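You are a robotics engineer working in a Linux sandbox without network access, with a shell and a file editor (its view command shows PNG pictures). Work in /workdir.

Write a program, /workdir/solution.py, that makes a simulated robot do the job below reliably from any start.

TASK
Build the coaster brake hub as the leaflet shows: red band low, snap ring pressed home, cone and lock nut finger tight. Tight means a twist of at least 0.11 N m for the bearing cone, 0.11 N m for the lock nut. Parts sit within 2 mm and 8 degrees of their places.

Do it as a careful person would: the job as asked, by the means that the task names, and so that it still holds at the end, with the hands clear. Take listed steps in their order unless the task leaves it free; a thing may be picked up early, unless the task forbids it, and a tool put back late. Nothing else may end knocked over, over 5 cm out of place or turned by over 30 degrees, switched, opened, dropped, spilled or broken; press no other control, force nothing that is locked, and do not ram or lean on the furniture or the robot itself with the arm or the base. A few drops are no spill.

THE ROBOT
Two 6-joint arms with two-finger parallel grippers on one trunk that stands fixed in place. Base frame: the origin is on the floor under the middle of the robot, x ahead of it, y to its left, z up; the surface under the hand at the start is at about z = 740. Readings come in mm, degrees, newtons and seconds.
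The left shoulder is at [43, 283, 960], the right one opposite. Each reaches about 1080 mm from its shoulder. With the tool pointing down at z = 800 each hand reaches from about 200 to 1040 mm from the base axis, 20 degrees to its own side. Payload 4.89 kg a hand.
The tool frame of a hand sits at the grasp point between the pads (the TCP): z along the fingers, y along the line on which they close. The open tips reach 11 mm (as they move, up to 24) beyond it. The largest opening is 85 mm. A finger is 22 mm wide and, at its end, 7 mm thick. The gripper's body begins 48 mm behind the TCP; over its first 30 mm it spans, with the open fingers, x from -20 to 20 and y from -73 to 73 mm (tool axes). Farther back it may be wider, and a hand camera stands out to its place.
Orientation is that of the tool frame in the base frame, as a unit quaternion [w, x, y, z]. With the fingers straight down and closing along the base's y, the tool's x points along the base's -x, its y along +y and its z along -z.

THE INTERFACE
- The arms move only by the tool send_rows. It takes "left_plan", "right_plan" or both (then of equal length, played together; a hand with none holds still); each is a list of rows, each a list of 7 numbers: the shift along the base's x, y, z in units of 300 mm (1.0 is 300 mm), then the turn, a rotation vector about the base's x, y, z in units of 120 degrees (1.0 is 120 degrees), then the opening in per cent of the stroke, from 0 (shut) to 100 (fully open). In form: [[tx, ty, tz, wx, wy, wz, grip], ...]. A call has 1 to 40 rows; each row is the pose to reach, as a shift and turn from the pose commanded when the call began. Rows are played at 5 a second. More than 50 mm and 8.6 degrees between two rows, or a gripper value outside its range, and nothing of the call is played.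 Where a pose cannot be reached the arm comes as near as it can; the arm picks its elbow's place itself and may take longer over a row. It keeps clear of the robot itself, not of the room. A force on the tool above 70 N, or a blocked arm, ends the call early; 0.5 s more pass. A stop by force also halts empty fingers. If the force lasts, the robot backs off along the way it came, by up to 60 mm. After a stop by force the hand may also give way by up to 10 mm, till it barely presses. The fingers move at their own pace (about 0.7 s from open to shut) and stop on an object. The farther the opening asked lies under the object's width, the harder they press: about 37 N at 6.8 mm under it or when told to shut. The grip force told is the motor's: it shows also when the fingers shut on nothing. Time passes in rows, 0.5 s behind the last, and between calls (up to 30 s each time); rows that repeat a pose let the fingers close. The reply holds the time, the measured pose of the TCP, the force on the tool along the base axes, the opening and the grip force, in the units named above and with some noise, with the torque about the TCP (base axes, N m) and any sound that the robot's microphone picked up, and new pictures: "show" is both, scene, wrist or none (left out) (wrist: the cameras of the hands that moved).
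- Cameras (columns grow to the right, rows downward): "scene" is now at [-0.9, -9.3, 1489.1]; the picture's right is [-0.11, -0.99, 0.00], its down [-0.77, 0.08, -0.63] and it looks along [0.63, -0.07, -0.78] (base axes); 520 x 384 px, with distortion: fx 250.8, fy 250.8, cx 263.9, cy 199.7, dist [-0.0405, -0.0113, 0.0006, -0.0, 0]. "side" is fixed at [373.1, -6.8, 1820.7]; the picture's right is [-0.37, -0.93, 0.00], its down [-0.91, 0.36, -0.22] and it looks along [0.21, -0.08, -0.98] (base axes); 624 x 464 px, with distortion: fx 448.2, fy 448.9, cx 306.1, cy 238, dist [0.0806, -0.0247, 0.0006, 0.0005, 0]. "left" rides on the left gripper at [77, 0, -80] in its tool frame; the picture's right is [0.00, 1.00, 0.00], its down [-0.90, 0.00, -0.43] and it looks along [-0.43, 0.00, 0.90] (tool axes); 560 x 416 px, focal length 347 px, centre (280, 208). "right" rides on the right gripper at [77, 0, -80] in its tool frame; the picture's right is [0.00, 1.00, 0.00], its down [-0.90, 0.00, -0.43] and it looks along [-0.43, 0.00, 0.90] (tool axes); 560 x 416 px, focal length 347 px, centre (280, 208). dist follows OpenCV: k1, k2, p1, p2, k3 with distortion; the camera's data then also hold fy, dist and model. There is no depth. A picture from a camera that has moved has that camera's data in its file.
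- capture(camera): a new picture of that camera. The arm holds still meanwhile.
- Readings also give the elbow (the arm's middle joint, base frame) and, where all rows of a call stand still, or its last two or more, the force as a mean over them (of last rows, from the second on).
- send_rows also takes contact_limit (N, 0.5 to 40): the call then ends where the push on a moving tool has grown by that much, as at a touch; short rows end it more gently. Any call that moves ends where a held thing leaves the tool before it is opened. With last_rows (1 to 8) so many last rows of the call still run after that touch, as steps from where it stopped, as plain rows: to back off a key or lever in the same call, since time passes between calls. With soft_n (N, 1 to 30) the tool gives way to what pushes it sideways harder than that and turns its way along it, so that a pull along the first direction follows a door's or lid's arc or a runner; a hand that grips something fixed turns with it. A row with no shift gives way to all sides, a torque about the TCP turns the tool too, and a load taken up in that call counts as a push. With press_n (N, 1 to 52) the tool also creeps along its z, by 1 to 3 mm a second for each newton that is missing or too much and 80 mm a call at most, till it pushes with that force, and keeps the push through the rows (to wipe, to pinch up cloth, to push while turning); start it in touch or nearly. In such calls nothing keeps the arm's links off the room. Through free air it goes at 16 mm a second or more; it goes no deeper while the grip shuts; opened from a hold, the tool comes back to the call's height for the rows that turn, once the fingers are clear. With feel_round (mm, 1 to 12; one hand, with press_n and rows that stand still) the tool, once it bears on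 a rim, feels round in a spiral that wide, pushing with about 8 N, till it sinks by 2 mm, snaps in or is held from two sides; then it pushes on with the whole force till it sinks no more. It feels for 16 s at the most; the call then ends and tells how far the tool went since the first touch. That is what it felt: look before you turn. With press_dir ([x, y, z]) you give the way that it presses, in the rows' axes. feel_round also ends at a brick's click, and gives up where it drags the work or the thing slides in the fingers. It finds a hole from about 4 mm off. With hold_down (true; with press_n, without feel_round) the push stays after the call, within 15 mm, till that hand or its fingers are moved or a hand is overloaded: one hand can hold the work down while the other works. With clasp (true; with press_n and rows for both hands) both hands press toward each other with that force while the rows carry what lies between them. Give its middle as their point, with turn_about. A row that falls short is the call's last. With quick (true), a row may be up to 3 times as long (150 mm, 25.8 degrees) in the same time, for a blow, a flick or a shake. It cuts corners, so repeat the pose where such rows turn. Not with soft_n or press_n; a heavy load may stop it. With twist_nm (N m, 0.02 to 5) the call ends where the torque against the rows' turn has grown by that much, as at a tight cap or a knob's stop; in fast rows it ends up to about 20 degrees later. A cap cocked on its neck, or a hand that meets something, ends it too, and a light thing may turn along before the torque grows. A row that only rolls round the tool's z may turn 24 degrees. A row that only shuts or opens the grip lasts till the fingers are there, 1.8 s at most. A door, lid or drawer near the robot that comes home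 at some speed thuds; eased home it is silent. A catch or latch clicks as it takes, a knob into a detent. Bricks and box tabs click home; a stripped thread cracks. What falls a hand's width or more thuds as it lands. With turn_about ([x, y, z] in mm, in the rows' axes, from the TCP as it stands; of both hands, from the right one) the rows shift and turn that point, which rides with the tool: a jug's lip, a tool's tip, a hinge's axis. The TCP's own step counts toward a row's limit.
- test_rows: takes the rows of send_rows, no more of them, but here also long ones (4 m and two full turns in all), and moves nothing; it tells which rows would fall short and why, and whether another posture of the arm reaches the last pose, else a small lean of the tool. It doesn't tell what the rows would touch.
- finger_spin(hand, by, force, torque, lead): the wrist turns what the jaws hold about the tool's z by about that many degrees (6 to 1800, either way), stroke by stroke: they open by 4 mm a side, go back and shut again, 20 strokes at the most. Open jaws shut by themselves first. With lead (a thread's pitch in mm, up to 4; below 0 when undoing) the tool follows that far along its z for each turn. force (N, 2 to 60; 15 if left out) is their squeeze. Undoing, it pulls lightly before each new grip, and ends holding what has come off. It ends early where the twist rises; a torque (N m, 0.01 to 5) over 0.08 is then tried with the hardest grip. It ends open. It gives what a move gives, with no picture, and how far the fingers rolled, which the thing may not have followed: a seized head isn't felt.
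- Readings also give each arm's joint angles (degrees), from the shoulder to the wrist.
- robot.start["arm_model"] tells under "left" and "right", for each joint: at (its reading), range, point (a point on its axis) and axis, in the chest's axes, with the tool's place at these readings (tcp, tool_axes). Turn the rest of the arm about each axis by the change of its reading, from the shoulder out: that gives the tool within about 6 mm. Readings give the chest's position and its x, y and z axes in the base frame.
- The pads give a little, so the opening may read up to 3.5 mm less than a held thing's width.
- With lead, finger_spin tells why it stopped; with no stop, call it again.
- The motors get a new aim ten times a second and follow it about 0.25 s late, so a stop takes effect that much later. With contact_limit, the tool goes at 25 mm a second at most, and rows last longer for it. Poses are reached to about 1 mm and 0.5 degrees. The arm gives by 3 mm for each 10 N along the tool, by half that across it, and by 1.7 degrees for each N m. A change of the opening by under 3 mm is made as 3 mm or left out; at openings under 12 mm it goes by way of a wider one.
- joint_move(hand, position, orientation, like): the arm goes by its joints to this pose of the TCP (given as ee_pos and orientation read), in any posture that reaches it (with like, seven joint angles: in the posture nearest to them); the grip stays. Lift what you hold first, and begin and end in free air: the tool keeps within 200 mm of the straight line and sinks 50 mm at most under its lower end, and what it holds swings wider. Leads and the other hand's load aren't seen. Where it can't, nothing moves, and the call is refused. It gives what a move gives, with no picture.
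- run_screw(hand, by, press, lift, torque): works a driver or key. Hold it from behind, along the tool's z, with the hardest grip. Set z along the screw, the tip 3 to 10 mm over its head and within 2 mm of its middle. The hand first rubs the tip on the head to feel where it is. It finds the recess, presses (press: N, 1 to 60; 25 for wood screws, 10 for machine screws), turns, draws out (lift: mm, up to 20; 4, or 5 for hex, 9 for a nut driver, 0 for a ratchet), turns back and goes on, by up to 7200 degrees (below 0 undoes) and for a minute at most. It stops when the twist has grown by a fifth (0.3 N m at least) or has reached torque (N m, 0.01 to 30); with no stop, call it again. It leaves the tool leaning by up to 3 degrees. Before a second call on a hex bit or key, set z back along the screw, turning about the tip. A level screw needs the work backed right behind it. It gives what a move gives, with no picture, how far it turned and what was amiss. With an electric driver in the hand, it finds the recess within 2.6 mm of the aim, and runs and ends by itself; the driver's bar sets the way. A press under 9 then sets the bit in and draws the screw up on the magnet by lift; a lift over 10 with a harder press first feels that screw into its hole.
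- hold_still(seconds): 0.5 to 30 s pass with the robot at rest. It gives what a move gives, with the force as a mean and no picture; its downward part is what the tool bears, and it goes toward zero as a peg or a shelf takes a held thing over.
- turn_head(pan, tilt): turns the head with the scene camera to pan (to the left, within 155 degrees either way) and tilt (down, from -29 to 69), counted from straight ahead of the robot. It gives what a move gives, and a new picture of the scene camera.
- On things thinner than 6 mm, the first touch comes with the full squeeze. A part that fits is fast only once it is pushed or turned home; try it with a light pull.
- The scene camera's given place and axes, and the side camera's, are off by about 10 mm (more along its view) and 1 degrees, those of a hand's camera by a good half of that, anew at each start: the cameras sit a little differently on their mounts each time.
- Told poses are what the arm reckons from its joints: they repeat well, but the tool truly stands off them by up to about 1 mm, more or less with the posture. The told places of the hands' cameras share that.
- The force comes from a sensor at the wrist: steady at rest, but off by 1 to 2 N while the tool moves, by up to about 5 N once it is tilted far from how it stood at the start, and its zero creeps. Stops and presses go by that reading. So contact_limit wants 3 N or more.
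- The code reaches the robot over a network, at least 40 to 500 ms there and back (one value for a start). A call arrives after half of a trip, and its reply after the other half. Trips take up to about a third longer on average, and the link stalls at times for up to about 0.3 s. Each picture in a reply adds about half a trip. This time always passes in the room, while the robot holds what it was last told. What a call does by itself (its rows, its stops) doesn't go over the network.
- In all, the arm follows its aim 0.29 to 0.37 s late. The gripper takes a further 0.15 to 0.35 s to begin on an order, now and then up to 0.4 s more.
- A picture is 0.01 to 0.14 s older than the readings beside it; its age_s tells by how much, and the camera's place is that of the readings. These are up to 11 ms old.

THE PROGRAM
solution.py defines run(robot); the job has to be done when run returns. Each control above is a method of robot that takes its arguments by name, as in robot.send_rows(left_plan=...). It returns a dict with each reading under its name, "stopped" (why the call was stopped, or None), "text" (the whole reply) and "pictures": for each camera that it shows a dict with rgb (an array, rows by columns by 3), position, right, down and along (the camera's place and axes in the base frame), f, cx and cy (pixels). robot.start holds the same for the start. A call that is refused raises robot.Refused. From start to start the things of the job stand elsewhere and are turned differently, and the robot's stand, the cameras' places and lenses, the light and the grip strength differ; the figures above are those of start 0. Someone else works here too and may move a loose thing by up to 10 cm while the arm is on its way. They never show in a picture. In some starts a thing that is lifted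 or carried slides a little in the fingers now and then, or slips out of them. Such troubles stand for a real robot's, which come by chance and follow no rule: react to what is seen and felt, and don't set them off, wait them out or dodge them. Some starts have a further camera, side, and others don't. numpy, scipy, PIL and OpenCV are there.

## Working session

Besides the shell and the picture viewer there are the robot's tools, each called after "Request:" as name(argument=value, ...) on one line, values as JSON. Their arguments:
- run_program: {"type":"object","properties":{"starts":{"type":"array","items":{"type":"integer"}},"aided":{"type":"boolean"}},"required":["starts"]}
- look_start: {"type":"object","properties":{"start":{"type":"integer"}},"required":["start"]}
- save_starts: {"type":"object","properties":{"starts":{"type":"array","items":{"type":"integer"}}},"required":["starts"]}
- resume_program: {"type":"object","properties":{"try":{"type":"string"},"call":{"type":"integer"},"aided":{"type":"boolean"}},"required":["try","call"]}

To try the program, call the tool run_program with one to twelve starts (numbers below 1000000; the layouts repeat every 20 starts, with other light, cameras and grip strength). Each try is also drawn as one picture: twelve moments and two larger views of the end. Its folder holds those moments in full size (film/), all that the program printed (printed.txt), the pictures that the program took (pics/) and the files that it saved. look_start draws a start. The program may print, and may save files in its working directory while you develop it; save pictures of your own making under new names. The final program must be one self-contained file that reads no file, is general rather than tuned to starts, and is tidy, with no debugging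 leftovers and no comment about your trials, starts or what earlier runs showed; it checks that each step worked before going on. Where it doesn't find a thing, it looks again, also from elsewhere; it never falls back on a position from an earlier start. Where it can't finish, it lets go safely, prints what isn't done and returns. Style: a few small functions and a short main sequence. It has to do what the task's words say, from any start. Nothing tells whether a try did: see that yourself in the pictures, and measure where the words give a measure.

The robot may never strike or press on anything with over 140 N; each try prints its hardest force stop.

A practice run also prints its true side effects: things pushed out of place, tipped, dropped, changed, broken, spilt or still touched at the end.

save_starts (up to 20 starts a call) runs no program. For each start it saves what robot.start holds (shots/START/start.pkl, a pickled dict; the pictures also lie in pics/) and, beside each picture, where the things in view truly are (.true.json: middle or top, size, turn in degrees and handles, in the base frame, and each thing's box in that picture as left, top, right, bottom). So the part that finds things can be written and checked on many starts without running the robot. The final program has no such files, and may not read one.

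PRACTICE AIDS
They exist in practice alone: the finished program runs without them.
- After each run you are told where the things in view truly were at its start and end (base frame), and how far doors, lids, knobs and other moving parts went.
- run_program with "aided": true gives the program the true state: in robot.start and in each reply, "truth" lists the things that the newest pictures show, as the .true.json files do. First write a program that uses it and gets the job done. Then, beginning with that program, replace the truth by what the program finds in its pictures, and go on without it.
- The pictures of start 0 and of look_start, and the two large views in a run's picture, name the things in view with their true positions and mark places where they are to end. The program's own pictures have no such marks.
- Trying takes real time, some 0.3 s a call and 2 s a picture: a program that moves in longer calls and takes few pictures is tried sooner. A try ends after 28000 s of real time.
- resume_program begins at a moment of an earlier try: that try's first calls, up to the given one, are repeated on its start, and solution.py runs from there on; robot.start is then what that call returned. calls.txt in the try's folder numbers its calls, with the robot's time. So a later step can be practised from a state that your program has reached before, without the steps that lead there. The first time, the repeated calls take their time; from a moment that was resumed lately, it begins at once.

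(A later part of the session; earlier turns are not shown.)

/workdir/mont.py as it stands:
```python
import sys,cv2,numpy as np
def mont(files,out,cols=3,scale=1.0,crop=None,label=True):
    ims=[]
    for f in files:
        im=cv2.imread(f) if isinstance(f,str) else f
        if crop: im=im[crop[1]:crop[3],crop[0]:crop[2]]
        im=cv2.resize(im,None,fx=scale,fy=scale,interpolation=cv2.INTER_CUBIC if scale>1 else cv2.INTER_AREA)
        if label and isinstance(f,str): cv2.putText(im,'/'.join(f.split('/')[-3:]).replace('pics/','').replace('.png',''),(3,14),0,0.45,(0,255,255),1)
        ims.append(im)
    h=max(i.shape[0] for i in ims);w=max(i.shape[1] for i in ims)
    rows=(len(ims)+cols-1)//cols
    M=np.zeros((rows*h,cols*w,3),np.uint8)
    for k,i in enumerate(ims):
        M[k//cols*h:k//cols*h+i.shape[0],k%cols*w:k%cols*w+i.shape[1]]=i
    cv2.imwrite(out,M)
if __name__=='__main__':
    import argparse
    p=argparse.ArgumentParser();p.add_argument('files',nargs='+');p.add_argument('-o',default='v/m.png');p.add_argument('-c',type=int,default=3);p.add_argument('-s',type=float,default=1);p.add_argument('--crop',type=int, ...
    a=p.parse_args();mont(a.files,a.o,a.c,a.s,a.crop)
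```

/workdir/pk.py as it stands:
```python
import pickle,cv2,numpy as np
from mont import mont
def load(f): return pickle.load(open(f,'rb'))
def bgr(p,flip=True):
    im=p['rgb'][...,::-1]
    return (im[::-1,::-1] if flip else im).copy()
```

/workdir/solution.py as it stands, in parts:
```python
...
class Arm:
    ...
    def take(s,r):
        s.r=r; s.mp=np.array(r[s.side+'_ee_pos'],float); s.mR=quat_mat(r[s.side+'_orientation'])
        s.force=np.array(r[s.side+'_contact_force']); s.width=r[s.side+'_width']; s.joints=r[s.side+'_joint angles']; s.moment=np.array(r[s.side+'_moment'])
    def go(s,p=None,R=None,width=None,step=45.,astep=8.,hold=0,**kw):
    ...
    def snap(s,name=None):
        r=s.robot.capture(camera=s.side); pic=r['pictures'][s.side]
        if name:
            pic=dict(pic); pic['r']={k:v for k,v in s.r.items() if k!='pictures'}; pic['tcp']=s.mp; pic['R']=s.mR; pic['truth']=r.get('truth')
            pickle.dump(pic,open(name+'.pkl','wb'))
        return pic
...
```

View /workdir/v/m.png

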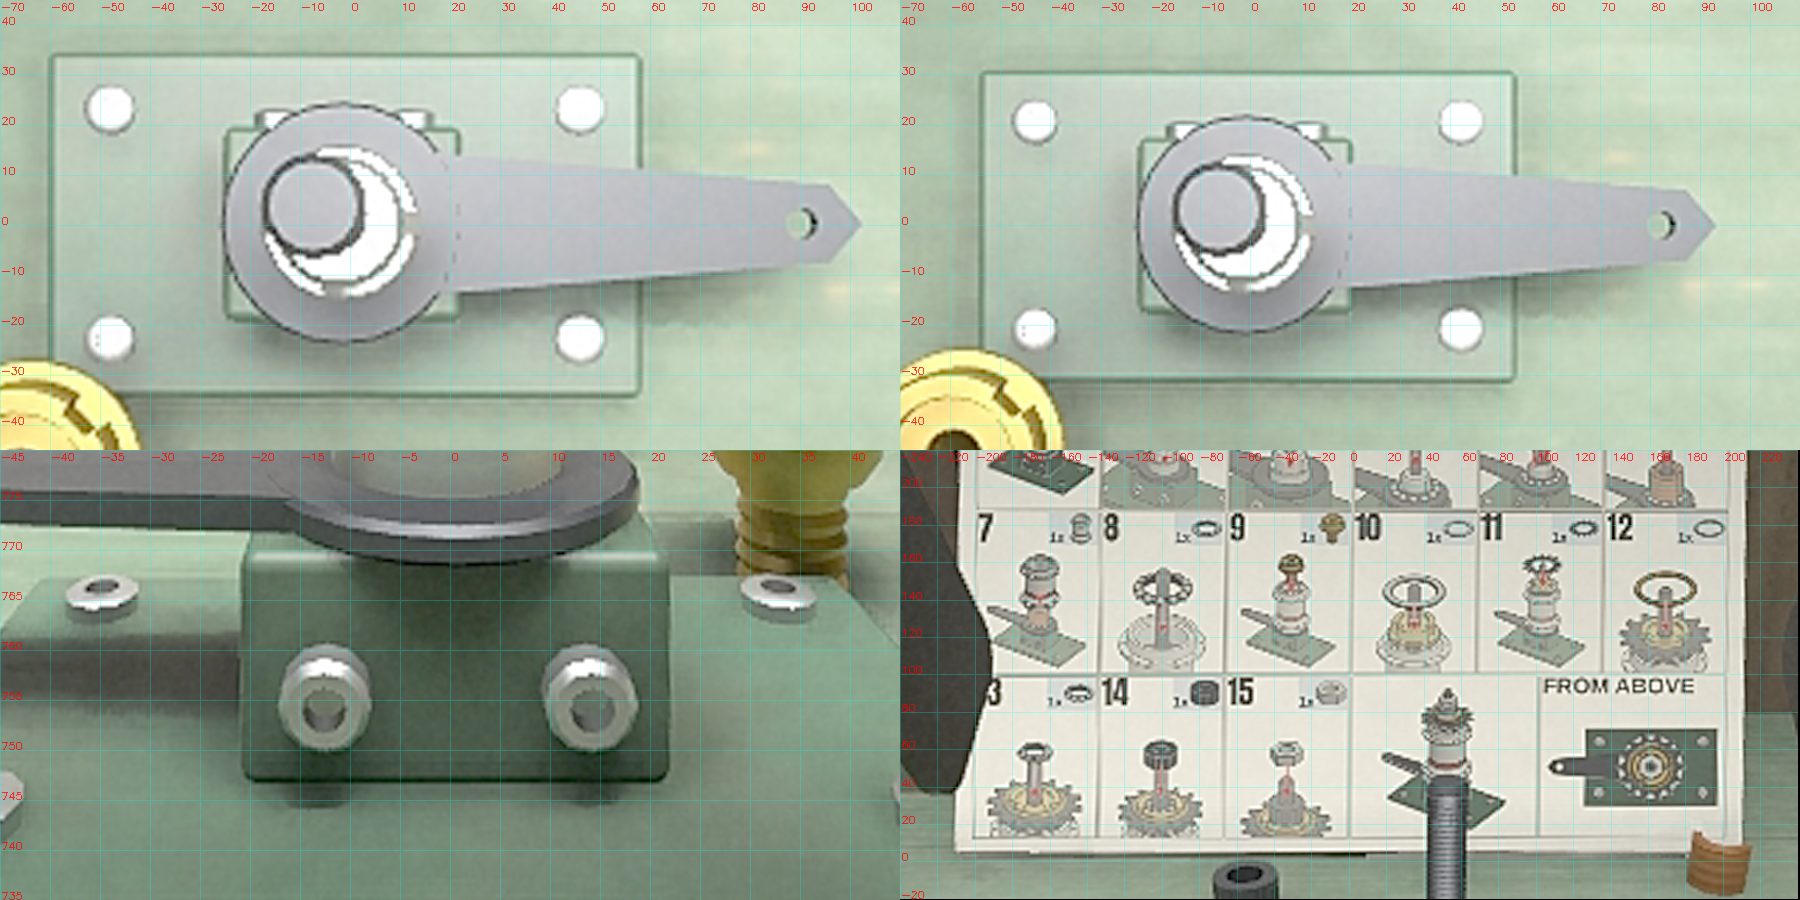

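```bash
cd /workdir
mkdir -p src exp; cat > src/a_geometry.py <<'E'
"""Builds the coaster brake hub of the leaflet. Lengths are in mm, angles in degrees, poses are 4 x 4 matrices."""
import itertools

import cv2
import numpy as np
from scipy.optimize import least_squares
from scipy.spatial.transform import Rotation

TABLE = 740.0
X, Y, Z = np.eye(3)


class Failed(Exception):
    """A step did not work."""


# ---------------------------------------------------------------- geometry

def unit(v):
    return v / (np.linalg.norm(v, axis=-1, keepdims=True) + 1e-12)


def pose(at=(0, 0, 0), axes=np.eye(3)):
    T = np.eye(4)
    T[:3, :3], T[:3, 3] = axes, at
    return T


def turn(rotvec, about=(0, 0, 0)):
    R = Rotation.from_rotvec(np.array(rotvec, float), degrees=True).as_matrix()
    return pose(np.asarray(about) - R @ about, R)


def rotvec(T):
    return Rotation.from_matrix(T[..., :3, :3]).as_rotvec(degrees=True)


def inv(T):
    return pose(-T[:3, :3].T @ T[:3, 3], T[:3, :3].T)


def apply(T, points):
    return np.asarray(points, float) @ T[:3, :3].T + T[:3, 3]


def shifted(T, by):
    return pose(T[:3, 3] + by, T[:3, :3])


def angle(a, b):
    return np.degrees(np.arccos(np.clip(np.sum(unit(a) * unit(b), -1), -1, 1)))


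def swing(a, b):
    """The smallest turn that takes direction a to direction b."""
    axis = np.cross(a, b)
    return turn(unit(axis if axis.any() else np.cross(a, [0.6, 0.8, 0.1])) * angle(a, b))


def heading(v):
    return np.degrees(np.arctan2(v[1], v[0]))


def wrap(degrees, period=360):
    return (degrees + period / 2) % period - period / 2


def polar(radius, degrees):
    a = np.radians(degrees)
    return np.stack([radius * np.cos(a), radius * np.sin(a)], -1)


def circle(radius, at=(0, 0)):
    return polar(radius, np.arange(0, 360, 6.0)) + at


def rectangle(x0, x1, y0, y1):
    return np.array([[x0, y0], [x1, y0], [x1, y1], [x0, y1]], float)


class Layer:
    """An outline (anticlockwise, or a radius) with an optional hole, drawn up from z0 to z1."""

    def __init__(self, z0, z1, outline, hole=None):
        self.z0, self.z1 = z0, z1
        self.loops = [circle(o) if np.isscalar(o) else np.array(o, float) for o in (outline, hole) if o is not None]
        self.loops[1:] = [loop[::-1] for loop in self.loops[1:]]
        self.low, high = self.loops[0].min(0) - 2, self.loops[0].max(0) + 2
        self.cell = max(0.15, (high - self.low).max() / 500)
        mask = np.zeros(np.ceil((high - self.low) / self.cell).astype(int)[::-1] + 1, np.uint8)
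        cv2.fillPoly(mask, [np.int32((loop - self.low) / self.cell * 16) for loop in self.loops], 1, shift=4)
        outside, inside = (cv2.distanceTransform(m, cv2.DIST_L2, cv2.DIST_MASK_PRECISE) for m in (1 - mask, mask))
        self.field = (outside - np.maximum(inside - 1, 0)) * self.cell

    def distance(self, p):
        u, v = (p[..., 0] - self.low[0]) / self.cell, (p[..., 1] - self.low[1]) / self.cell
        i, j = np.clip(u, 0, self.field.shape[1] - 1), np.clip(v, 0, self.field.shape[0] - 1)
        flat = self.field[(j + 0.5).astype(int), (i + 0.5).astype(int)]
        beyond = np.hypot(u - i, v - j) * self.cell
        flat = np.where(beyond > 0, np.hypot(beyond + 2, np.maximum(flat - 2, 0)), flat)
        tall = np.maximum(self.z0 - p[..., 2], p[..., 2] - self.z1)
        return np.hypot(np.maximum(flat, 0), np.maximum(tall, 0)) + np.minimum(np.maximum(flat, tall), 0)


class Shape:
    """A solid made of layers, with sample points along its creases."""

    def __init__(self, *layers, spacing=2.0):
        self.layers, self.spacing = [Layer(*layer) for layer in layers], spacing
        points, tangents = [], []
        for layer in self.layers:
            for loop, z in itertools.product(layer.loops, (layer.z0, layer.z1)):
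                p, t = self.along(loop, z)
                out = np.cross(t, Z)
                solid = sum(self.distance(p + 0.45 * (a * out + b * Z)) < 0 for a in (-1, 1) for b in (-1, 1))
                points.append(p[solid % 2 == 1])
                tangents.append(t[solid % 2 == 1])
        self.points, self.tangents = np.concatenate(points), np.concatenate(tangents)
        self.low, self.high = self.points.min(0), self.points.max(0)
        self.middle = (self.low + self.high) / 2
        self.radius = np.linalg.norm(self.points - self.middle, axis=1).max()

    def along(self, loop, z):
        closed = np.c_[np.r_[loop, loop[:1]], np.full(len(loop) + 1, z)]
        steps = np.diff(closed, axis=0)
        ends = np.r_[0, np.cumsum(np.linalg.norm(steps, axis=1))]
        count = max(20, int(ends[-1] / self.spacing))
        s = (np.arange(count) + 0.5) * ends[-1] / count
        k, t = np.searchsorted(ends, s) - 1, unit(steps)
        return closed[k] + t[k] * (s - ends[k])[:, None], t[k]

    def distance(self, p):
        return np.minimum.reduce([layer.distance(p) for layer in self.layers])

    def edges(self, eye):
        """Points and tangents of the creases, and of the walls' outlines as seen from the eye."""
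        points, tangents = [self.points], [self.tangents]
        for layer in self.layers:
            count = max(1, int((layer.z1 - layer.z0) / self.spacing))
            heights = layer.z0 + (np.arange(count) + 0.5) * (layer.z1 - layer.z0) / count
            for loop in layer.loops:
                step, to_eye = np.roll(loop, -1, 0) - loop, eye[:2] - loop
                facing = step[:, 1] * to_eye[:, 0] > step[:, 0] * to_eye[:, 1]
                for corner in loop[facing != np.roll(facing, 1)]:
                    points.append(np.c_[np.tile(corner, (count, 1)), heights])
                    tangents.append(np.tile(Z, (count, 1)))
        return np.concatenate(points), np.concatenate(tangents)


class Body:
    """A shape at a pose."""

    def __init__(self, kind, T, shape=None):
        self.kind, self.T, self.shape = kind, T, shape or SHAPES[kind]

    @property
    def middle(self):
        return apply(self.T, self.shape.middle)

    def distance(self, points):
        return self.shape.distance(apply(inv(self.T), points))

    def hides(self, points, eye):
        """Which of the points this body hides from the eye."""
        start = apply(inv(self.T), points)
        ray = apply(inv(self.T), eye) - start
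        length = np.linalg.norm(ray, axis=1)
        ray = ray / length[:, None] + 1e-9
        a, b = (self.shape.low - start) / ray, (self.shape.high - start) / ray
        first, last = np.maximum(np.minimum(a, b).max(1), 0.6), np.minimum(np.maximum(a, b).min(1), length)
        hit = last > first
        if hit.any():
            t = first[hit, None] + (last - first)[hit, None] * np.linspace(0, 1, 32) ** 1.3
            hit[hit] = self.shape.distance(start[hit, None] + ray[hit, None] * t[..., None]).min(1) < -0.25
        return hit

E
cat > src/b_kit.py <<'E'

# ---------------------------------------------------------------- the kit

def notched(radius, depth, width):
    """A round outline that steps in by depth at three places."""
    half, inner = (np.degrees(np.arcsin(width / 2 / r)) for r in (radius, radius - depth))
    return np.concatenate([np.r_[polar(radius - depth, np.array([a - inner, a + inner])),
                                 polar(radius, np.linspace(a + half, a + 120 - half, 18))] for a in (0, 120, 240)])


def toothed():
    tooth = ((31.0, -1.8), (31.0, 1.8), (27.2, 5.0), (25.8, 9.0), (25.8, 15.0), (27.2, 19.0))
    return np.array([polar(r, a + k) for k in range(0, 360, 24) for r, a in tooth])


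SHOE_ARC = np.linspace(-75, 75, 26)
ARM_OUTLINE = [(15, -12.7), (88, -7), (94, 0), (88, 7), (15, 12.7)]
SHAPES = {
    "fixture": Shape((0, 6, rectangle(-60, 60, -35, 35)), (6, 28, rectangle(-22, 22, -18, 18)), (28, 32, 22),
                     (28, 32, ARM_OUTLINE, circle(3, (82.5, 0))), (32, 43.5, 13.5), (43.5, 55.5, 11), (55.5, 155.3, 4.75),
                     *[(6, 7.5, circle(5, (x, y))) for x in (-47.5, 47.5) for y in (-23, 23)], spacing=3),
    "ring board": Shape((0, 12, rectangle(-127.5, 127.5, -122.5, 122.5)), spacing=8),
    "parts board": Shape((0, 12, rectangle(-110, 110, -122.5, 122.5)), spacing=8),
    "leaflet": Shape((-210, 210, [(0, 0), (165, 0), (152, 264)]), spacing=10),
    "large dust cover": Shape((0, 4, 26, 14.3)),
    "large ball ring": Shape((0, 6, 20, 14.2)),
    "clutch spring": Shape((0, 14, 7.5, 5.9), spacing=1.5),
    "brake shoe": Shape((0, 26, np.r_[polar(16.5, SHOE_ARC), polar(11.5, SHOE_ARC[::-1])]), spacing=1.5),
    "clutch cone": Shape((0, 24, 15, 8.85)),
    "hub shell": Shape((0, 5, 23, 20.7), (5, 8, 23, 17), (8, 11, 28, 17), (11, 58.5, 21, 17), (58.5, 61.5, 28, 17),
                       (61.5, 64.5, 23, 17), (64.5, 69.5, 23, 20.7), spacing=3),
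    "driver": Shape((0, 22, 8, 5.3), (22, 28, 13.5, 5.3), (28, 31, 19, 5.3), (31, 37, notched(17, 2.6, 6), 5.3),
                    (37, 40, notched(17, 2.6, 6), 12.3)),
    "small dust cover": Shape((0, 3, 24, 17.7)),
    "hub sprocket": Shape((0, 3, toothed(), notched(17.6, 2.6, 5))),
    "snap ring": Shape((0, 3.5, 21, 17.5)),
    "small ball ring": Shape((0, 5, 11.5, 7), spacing=1.5),
    "bearing cone": Shape((0, 11, 12, 5.15), spacing=1.5),
    "lock nut": Shape((0, 8, polar(10.97, np.arange(30, 390, 60.0)), 5.15), spacing=1.5),
}

E
cat > src/c_arm.py <<'E'

# ---------------------------------------------------------------- the arms

DOWN = pose(axes=np.diag([-1.0, 1.0, -1.0]))
CAMERA = pose((77, 0, -80), np.array([[0, 1, 0], [-0.9025, 0, -0.4307], [-0.4307, 0, 0.9025]]).T)


def hand_pose(at, yaw, pitch=0.0):
    """The fingers point down; a positive pitch lifts them toward the yaw's direction, the camera trailing."""
    return pose(at) @ turn(yaw * Z) @ turn(-pitch * Y) @ DOWN


def tip_reach(width):
    """How far the finger tips lie beyond the TCP."""
    return np.sqrt(57.15 ** 2 - (width / 2 - 5) ** 2) - 32.6


def hand_balls(width):
    """Balls (x, y, z, radius) that fill the hand, in the tool frame."""
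    def fill(a, b, half, radius):
        line = np.linspace(a, b, int(np.hypot(*np.subtract(a, b)) / max(radius, 3)) + 2)
        return [(x, y, z, radius) for x in np.linspace(-half, half, int(2 * half / max(radius, 4.5)) + 1) for y, z in line]

    y, tip = width / 2, tip_reach(width)
    knuckle = (56 + 0.12 * width, -60 - 0.24 * width)
    finger = np.array(fill((y + 3.5, tip - 3.5), (y + 3.5, tip - 34), 7.5, 3.5) + fill((y + 0.5, tip - 0.5), (y + 6.5, tip - 0.5), 10, 0.5)
                      + fill((y + 9, tip - 10), (y + 9, tip - 36), 5, 4) + fill((y + 7.5, tip - 43), (y + 25, tip - 49), 9, 7)
                      + fill((y + 11, tip - 56), (13, -78), 13, 7) + fill((y + 25, tip - 50), knuckle, 11, 8)
                      + fill(knuckle, (30, -88), 9, 10))
    palm = fill((-20, -58), (20, -58), 11, 10) + fill((-30, -80), (30, -80), 0, 20)
    wrist = [(0, 0, z, 40) for z in range(-128, -280, -25)] + [(x, y, -105, 12) for x, y in polar(26, np.arange(0, 360, 30))]
    camera = [(83, y, -97, 18) for y in (-4, 4)] + [(x, 0, -139 + x / 2, 8) for x in (45, 55, 65)]
    return np.r_[finger, finger * [1, -1, 1, 1], palm, wrist, camera]


def clearance(points, radii, bodies, limit=40.0):
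    """The least gap between balls (the last axis of points counts them) and the table and bodies."""
    gap = np.minimum(points[..., 2] - TABLE - radii, limit)
    for body in bodies:
        near = np.linalg.norm(points - body.middle, axis=-1) - body.shape.radius - radii < gap
        if near.any():
            gap[near] = np.minimum(gap[near], body.distance(points[near]) - np.broadcast_to(radii, gap.shape)[near])
    return gap.min(-1)


class Arm:
    def __init__(self, robot, side):
        self.robot, self.side, self.sign = robot, side, 1 if side == "left" else -1
        self.read(robot.start)
        self.aim, self.opening, self.astray = self.T, 85.0, False
        self.mount = np.zeros(6)
        self.held = None

    def read(self, reply):
        w, x, y, z = reply[self.side + "_orientation"]
        self.T = pose(reply[self.side + "_ee_pos"], Rotation.from_quat([x, y, z, w]).as_matrix())
        self.force = np.array(reply.get(self.side + "_mean force", reply[self.side + "_contact_force"]))
        self.width = reply[self.side + "_width"]
        self.reply = reply
        return reply

    def posture(self, T):
        """For a stack of tool poses: the room left to the joints' limits, the last joint's angle, and balls along the links."""
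        def dot(a, b):
            return np.sum(a * b, -1)

        base, tool = np.array([60, 420 * self.sign, 960]), T[:, :3, 2]
        wrist = T[:, :3, 3] - 242 * tool - base
        bearing = np.arctan2(wrist[:, 1], wrist[:, 0]) + self.sign * np.arcsin(134 / np.maximum(np.hypot(*wrist.T[:2]), 134))
        out = np.c_[np.cos(bearing), np.sin(bearing), 0 * bearing]
        across = np.cross(Z, out)
        link = unit(np.cross(tool, across))
        joint = wrist - 100 * link
        x, z = dot(joint, out), joint[:, 2]
        bend = np.arccos(np.clip((x * x + z * z - 425 ** 2 - 392 ** 2) / (2 * 425 * 392), -1, 1))
        shoulder = np.arctan2(x, z) - np.arctan2(392 * np.sin(bend), 425 + 392 * np.cos(bend))
        nod = np.degrees(shoulder + bend + np.arctan2(link[:, 2], dot(link, out)))
        roll = np.degrees(np.arctan2(dot(np.cross(T[:, :3, 0], link), tool), -dot(T[:, :3, 0], link)))
        room = np.minimum.reduce([np.degrees(bend) - 14, 155 - np.degrees(bend), 215 - nod, nod + 20,
                                  68 - abs(angle(tool, across) - 90), 168 - abs(roll)])
        elbow = 425 * (np.sin(shoulder)[:, None] * out + np.cos(shoulder)[:, None] * Z)
        inward = -self.sign * across
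        forearm_end = joint - 127 * inward
        lines = ((elbow + 7 * inward, forearm_end, 9), (forearm_end - 20 * inward, joint, 4), (joint - 20 * link, wrist, 4))
        return room, roll, base + np.concatenate([np.linspace(a, b, n, axis=1) for a, b, n in lines], 1)

    def balls(self, T, width, held=None):
        """Centres and radii of the balls that fill the arm, the hand and what it holds, for a stack of poses."""
        hand = hand_balls(width)
        if held is not None:
            hand = np.r_[hand, np.pad(apply(held.T, held.shape.points[::3]), ((0, 0), (0, 1)))]
        links = self.posture(T)[2]
        points = hand[:, :3] @ T[:, :3, :3].transpose(0, 2, 1) + T[:, None, :3, 3]
        return np.concatenate([points, links], 1), np.r_[hand[:, 3], np.full(links.shape[1], 50.0)]

    def room(self, poses, bodies, width=None, held=None):
        """The clearance at each pose; far below zero where the arm cannot take it."""
        T = np.array(poses).reshape(-1, 4, 4)
        joints, _, links = self.posture(T)
        camera = T[:, :3, :3] @ [83, 0, -97] + T[:, :3, 3]
        fine = (joints > 0) & (np.linalg.norm(links[:, :13] - camera[:, None], axis=-1).min(1) > 90)
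        gaps = np.full(len(T), -99.0)
        for part in np.array_split(np.flatnonzero(fine), fine.sum() // 200 + 1) if fine.any() else ():
            gaps[part] = clearance(*self.balls(T[part], self.opening if width is None else width, held), bodies)
        return gaps

    def between(self, A, B, step=45.0, turn_step=8.0):
        """Poses from A (left out) to B, rolling the way that the last joint allows."""
        lean = [swing(-Z, T[:3, 2]) for T in (A, B)]
        yaw = [heading(-(inv(s) @ T)[:3, 0]) for s, T in zip(lean, (A, B))]
        roll = self.posture(np.array([A, B]))[1]
        spin = roll[1] - roll[0] + wrap(yaw[1] - yaw[0] - roll[1] + roll[0])
        lean = [rotvec(s) for s in lean]
        count = int(max(np.linalg.norm(B[:3, 3] - A[:3, 3]) / step, 1.15 * np.hypot(spin, np.linalg.norm(lean[1] - lean[0])) / turn_step)) + 1
        return [pose(A[:3, 3] * (1 - s) + B[:3, 3] * s) @ turn(lean[0] * (1 - s) + lean[1] * s) @ hand_pose((0, 0, 0), yaw[0] + s * spin)
                for s in np.arange(1, count + 1) / count]

    def play(self, poses, **options):
        """Sends the poses as rows. Returns why the arm stopped early, or None."""
        for first in range(0, len(poses), 40):
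            part = poses[first:first + 40]
            rows = [[*((T[:3, 3] - self.aim[:3, 3]) / 300).tolist(), *(rotvec(T @ inv(self.aim)) / 120).tolist(), self.opening / 0.85]
                    for T in part]
            reply = self.read(self.robot.send_rows(**{self.side + "_plan": rows}, **options))
            self.aim = part[-1]
            if reply["stopped"] or "press_n" in options:
                self.aim, self.astray = self.T, True
            if reply["stopped"]:
                return reply["stopped"]
        return None

    def line(self, goal, step=45.0, rest=1, **options):
        return self.play(self.between(self.aim, goal, step) + [goal] * rest, **options)

    def go(self, goal, step=45.0):
        """A straight move through free air, corrected until the arm is there."""
        for _ in range(3):
            self.check(self.line(goal, step, rest=2))
            if self.arrived():
                return
        raise Failed("the %s arm does not reach its goal" % self.side)

    def check(self, stopped):
        if stopped:
            raise Failed("the %s arm was stopped: %s" % (self.side, stopped))

    def arrived(self):
        """After a free move: brings the reckoned aim in line with the readings."""
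        shift, spin = self.T[:3, 3] - self.aim[:3, 3], rotvec(self.T @ inv(self.aim))
        there = np.linalg.norm(shift) < (0.7 if self.astray else 1.6) and np.linalg.norm(spin) < (0.25 if self.astray else 0.5)
        if not there:
            self.aim = self.T
        self.astray = False
        return there

    def route(self, goal, bodies, start=None):
        """Waypoints of a clear way to the goal, or None."""
        start = self.aim if start is None else start
        ends = self.room([start, goal], bodies, held=self.held)
        need = min(14.0, 0.8 * max(ends[0], 0) - 0.5, 0.8 * ends[1] - 0.5)
        if ends[1] < 0:
            return None
        hub = np.array([520, 170 * self.sign, 0])
        for pull, height in itertools.product((0, 0.25, 0.6), (0, 830, 880, 930, 980, 1030, 1090)):
            tops = [shifted(T, pull * (hub - T[:3, 3]) * [1, 1, 0] + max(0, height - T[2, 3]) * Z) for T in (start, goal)]
            stops = [start] + [T for T, end in zip(tops, (start, goal)) if np.linalg.norm(T - end) > 1] + [goal]
            path = np.array([T for A, B in zip(stops, stops[1:]) for T in self.between(A, B, 15, 6)])
            from_ends = np.minimum(*(np.linalg.norm(path[:, :3, 3] - T[:3, 3], axis=1) for T in (start, goal)))
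            smooth = np.abs(np.diff(self.posture(path)[1])).max(initial=0) < 40
            if smooth and (self.room(path, bodies, held=self.held) >= np.minimum(14, need + 0.15 * from_ends)).all():
                return stops[1:]
        return None

    def travel(self, goal, bodies):
        stops = self.route(goal, bodies)
        if stops is None:
            raise Failed("the %s arm finds no clear way" % self.side)
        self.check(self.play([T for A, B in zip([self.aim] + stops, stops) for T in self.between(A, B) + [B]] + [goal]))
        if not self.arrived():
            self.go(goal)

    def grip(self, opening):
        self.opening = float(np.clip(opening, 0, 85))
        self.play([self.aim] * 3)

    def photo(self):
        return View(self.robot.capture(camera=self.side)["pictures"][self.side], self)

E
cat > src/d_vision.py <<'E'

# ---------------------------------------------------------------- pictures

FINGER = Shape((-37.5, 0, rectangle(-11.5, 11.5, -0.3, 7.5)), (-44, -6, rectangle(-9, 9, 6, 13.5)), (-80, -37, rectangle(-17, 17, 0, 36)))


class View:
    """A hand camera's picture, placed by the arm's present estimate of the camera's mount."""

    def __init__(self, picture, arm):
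        self.rgb, self.arm, self.focal = np.ascontiguousarray(picture["rgb"]), arm, picture["f"]
        self.centre = np.array([picture["cx"], picture["cy"]]) - 0.5
        axes = Rotation.from_matrix(np.array([picture["right"], picture["down"], picture["along"]]).T).as_matrix()
        self.told = pose(picture["position"], axes)
        self.tool = self.told @ inv(CAMERA)
        self.fingers = [Body("finger", self.tool @ turn(a * Z) @ pose((0, arm.width / 2, tip_reach(arm.width))), FINGER) for a in (0, 180)]
        self.place(arm.mount)

    def place(self, mount):
        self.T = self.told @ pose(mount[:3]) @ turn(mount[3:])
        self.eye = self.T[:3, 3]

    def project(self, points):
        p = (points - self.eye) @ self.T[:3, :3]
        return p[..., :2] / np.maximum(p[..., 2:], 1) * self.focal + self.centre

    def rays(self, pixels):
        flat = (pixels - self.centre) / self.focal
        return unit(flat @ self.T[:3, :2].T + self.T[:3, 2])

    def inside(self, pixels, margin=2):
        return ((pixels > margin) & (pixels < np.array(self.rgb.shape[1::-1]) - 1 - margin)).all(-1)


def ray_gaps(a, b, pixels_a, pixels_b):
    """By how many pixels matched rays of two views miss each other, and how far off they meet."""
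    u, v, base = a.rays(pixels_a), b.rays(pixels_b), b.eye - a.eye
    normal = np.cross(u, v)
    size = np.linalg.norm(normal, axis=1) + 1e-9
    depths = np.array([np.sum(np.cross(base, w) * normal, 1) / size ** 2 for w in (v, u)])
    return normal @ base / size * a.focal / np.hypot(*depths), depths


def match_features(views):
    sift, matcher, found = cv2.SIFT_create(1500, contrastThreshold=0.006, enable_precise_upscale=True), cv2.BFMatcher(), []
    for view in views:
        mask = np.full(view.rgb.shape[:2], 255, np.uint8)
        mask[245:, :185] = mask[245:, 375:] = 0
        keys, codes = sift.detectAndCompute(cv2.cvtColor(view.rgb, cv2.COLOR_RGB2GRAY), mask)
        found.append((view, np.array([key.pt for key in keys]), codes))
    pairs = []
    for (a, at_a, codes_a), (b, at_b, codes_b) in itertools.combinations([f for f in found if len(f[1]) > 2], 2):
        good = [(m.queryIdx, m.trainIdx) for m, n in matcher.knnMatch(codes_a, codes_b, k=2) if m.distance < 0.72 * n.distance]
        if len(good) > 8:
            u, v = at_a[[i for i, _ in good]], at_b[[j for _, j in good]]
            gaps, depths = ray_gaps(a, b, u, v)
            height = a.eye[2] + a.rays(u)[:, 2] * depths[0]
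            keep = np.flatnonzero((abs(gaps) < 30) & (depths.min(0) > 90) & (depths.max(0) < 900) & (height > TABLE - 60))
            keep = keep[np.argsort(u[keep, 0])][::len(keep) // 120 + 1]
            if len(keep) > 6:
                pairs.append((a, b, u[keep], v[keep]))
    return pairs


def calibrate(arm, views):
    """Finds how the camera truly sits on the hand, from what several of its pictures have in common."""
    def misses(mount):
        for view in views:
            view.place(mount)
        return np.concatenate([ray_gaps(*pair)[0] for pair in pairs])

    pairs = match_features(views)
    if len(pairs) < 6:
        raise Failed("the %s camera sees too little to be calibrated" % arm.side)
    for scale in (4, 1.2, 0.4):
        arm.mount = least_squares(misses, arm.mount, loss="cauchy", f_scale=scale, x_scale=[1, 1, 1, 0.15, 0.15, 0.15]).x
    return np.median(abs(misses(arm.mount)))

E
cat > dev.py <<'E'

# ---------------------------------------------------------------- dev only
import pickle, time, os, sys
np.set_printoptions(precision=2, suppress=True, linewidth=160)
class Rec:
    def __init__(s, robot):
        s.robot, s.start, s.Refused, s.n, s.last = robot, robot.start, robot.Refused, 0, robot.start
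        s.log = open('log.txt', 'w'); s.t0 = time.time()
    def __getattr__(s, name):
        def call(**kw):
            r = getattr(s.robot, name)(**kw); s.n += 1
            side = kw.get('hand') or kw.get('camera') or ('left' if 'left_plan' in kw else 'right')
            if 'left_ee_pos' in r: s.last = r
            a = {k: (len(v) if k.endswith('_plan') else v) for k, v in kw.items()}
            extra = [l for l in r['text'].split('\n') if not l.startswith(('left_', 'right_', 'chest', 'head', 'time_s', 'left joints', 'right joints'))]
            print(s.n, '%.0f' % (time.time() - s.t0), r.get('time_s'), name, a, *[r.get(side + k) for k in ('_ee_pos', '_width', '_contact_force', '_moment')], ' | '.join(extra)[:600], file=s.log, flush=True)
            if name == 'capture':
                pic = dict(r['pictures'][kw['camera']]); pic.update(side=side, width=s.last.get(side + '_width'), truth=r.get('truth'), n=s.n)
                pic['rgb'] = cv2.imencode('.png', pic['rgb'][..., ::-1])[1]
                os.makedirs('pk', exist_ok=True); pickle.dump(pic, open('pk/%04d.pkl' % s.n, 'wb'))
            return r
        return call
E
cat > build.py <<'E'
import sys,glob
src=''.join(open(f).read() for f in sorted(glob.glob('/workdir/src/*.py'))).rstrip()+'\n'
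open('/workdir/core.py','w').write(src)
if len(sys.argv)>1: src+=open('/workdir/dev.py').read()+open(sys.argv[1]).read()
open('/workdir/solution.py','w').write(src)
compile(src,'solution.py','exec')
E
cat > exp/survey.py <<'E'
SURVEY = [(430, 400, 0, 0), (430, 130, 0, -8), (590, 60, 20, -12), (620, 240, 85, -5), (640, 440, -15, -12), (600, 300, -90, 5), (560, 180, -30, 20)]
def run(robot):
    robot = Rec(robot)
    arms = [Arm(robot, s) for s in ('left', 'right')]
    for arm in arms:
        arm.go(hand_pose((380, 560 * arm.sign, 1100), 0))
    for arm in arms:
        views = []
        for x, y, yaw, pitch in SURVEY:
            arm.travel(hand_pose((x, y * arm.sign, 1045), yaw * arm.sign, pitch), [])
            views.append(arm.photo())
        print(arm.side, calibrate(arm, views), arm.mount)
        arm.go(hand_pose((380, 560 * arm.sign, 1100), 0))
    robot.capture(camera='scene')
E
python3 build.py exp/survey.py; python3 -c "
import time;t=time.time()
from solution import *
print(time.time()-t,{k:len(s.points) for k,s in SHAPES.items()},len(hand_balls(40)))
from pk import load
class R: start=load('shots/0/start.pkl')
for side in ('left','right'):
    a=Arm(R,side); print(a.posture(a.T[None])[:2],R.start[side+'_joint angles'])
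    P=[hand_pose((x,y*a.sign,1045),yaw*a.sign,p) for x,y,yaw,p in SURVEY]
    print(a.posture(np.array(P))[:2],a.room(P,[]))
    t=time.time();print([len(a.route(B,[],A)) for A,B in zip(P,P[1:])],time.time()-t)
T=hand_pose([560,-1,1075],90,60)[None];print(a.posture(T)[:2],'exp roll 73.6 nod 135.3')
"
```

```text
0.7647345066070557 {'fixture': 876, 'ring board': 248, 'parts board': 232, 'leaflet': 132, 'large dust cover': 250, 'large ball ring': 212, 'clutch spring': 110, 'brake shoe': 108, 'clutch cone': 148, 'hub shell': 752, 'driver': 490, 'small dust cover': 260, 'hub sprocket': 388, 'snap ring': 238, 'small ball ring': 154, 'bearing cone': 142, 'lock nut': 128} 365
(array([66.72]), array([-6.99])) [7.0, 15.9, 0.0, 80.7, 96.6, 90.0, 7.0]
(array([34.9 , 51.78, 59.86, 63.  , 62.41, 58.  , 42.5 ]), array([ 18.11, -19.87, -38.57, -87.52,  27.42,  93.76,  20.42])) [40. 40. 40. 40. 40. 40. 40.]
Traceback (most recent call last):
  File "<string>", line 11, in <module>
    t=time.time();print([len(a.route(B,[],A)) for A,B in zip(P,P[1:])],time.time()-t)
                         ~~~^^^^^^^^^^^^^^^^^
TypeError: object of type 'NoneType' has no len()
```

```bash
cd /workdir; sed -i 's/np.arctan2(dot(np.cross(T\[:, :3, 0\], link), tool)/np.arctan2(dot(np.cross(link, T[:, :3, 0]), tool)/' src/c_arm.py; python3 build.py exp/survey.py; python3 -c "
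import time;t=time.time()
from solution import *
from pk import load
class R: start=load('shots/0/start.pkl')
for side in ('left','right'):
    a=Arm(R,side); print(a.posture(a.T[None])[:2],R.start[side+'_joint angles'])
    P=[hand_pose((x,y*a.sign,1045),yaw*a.sign,p) for x,y,yaw,p in SURVEY]
    t=time.time();print([len(a.route(B,[],A)) for A,B in zip(P,P[1:])],time.time()-t)
T=hand_pose([560,-1,1075],90,60)[None];print(a.posture(T)[:2],'exp roll 73.6 nod 135.3')
"
```

```text
(array([66.72]), array([6.99])) [7.0, 15.9, 0.0, 80.7, 96.6, 90.0, 7.0]
[1, 1, 1, 1, 1, 1] 0.023400068283081055
(array([58.71]), array([-2.41])) [2.4, -7.2, 0.0, 96.3, 89.1, 90.0, 2.4]
[1, 1, 1, 1, 1, 1] 0.021320343017578125
(array([9.05]), array([73.52])) exp roll 73.6 nod 135.3
```

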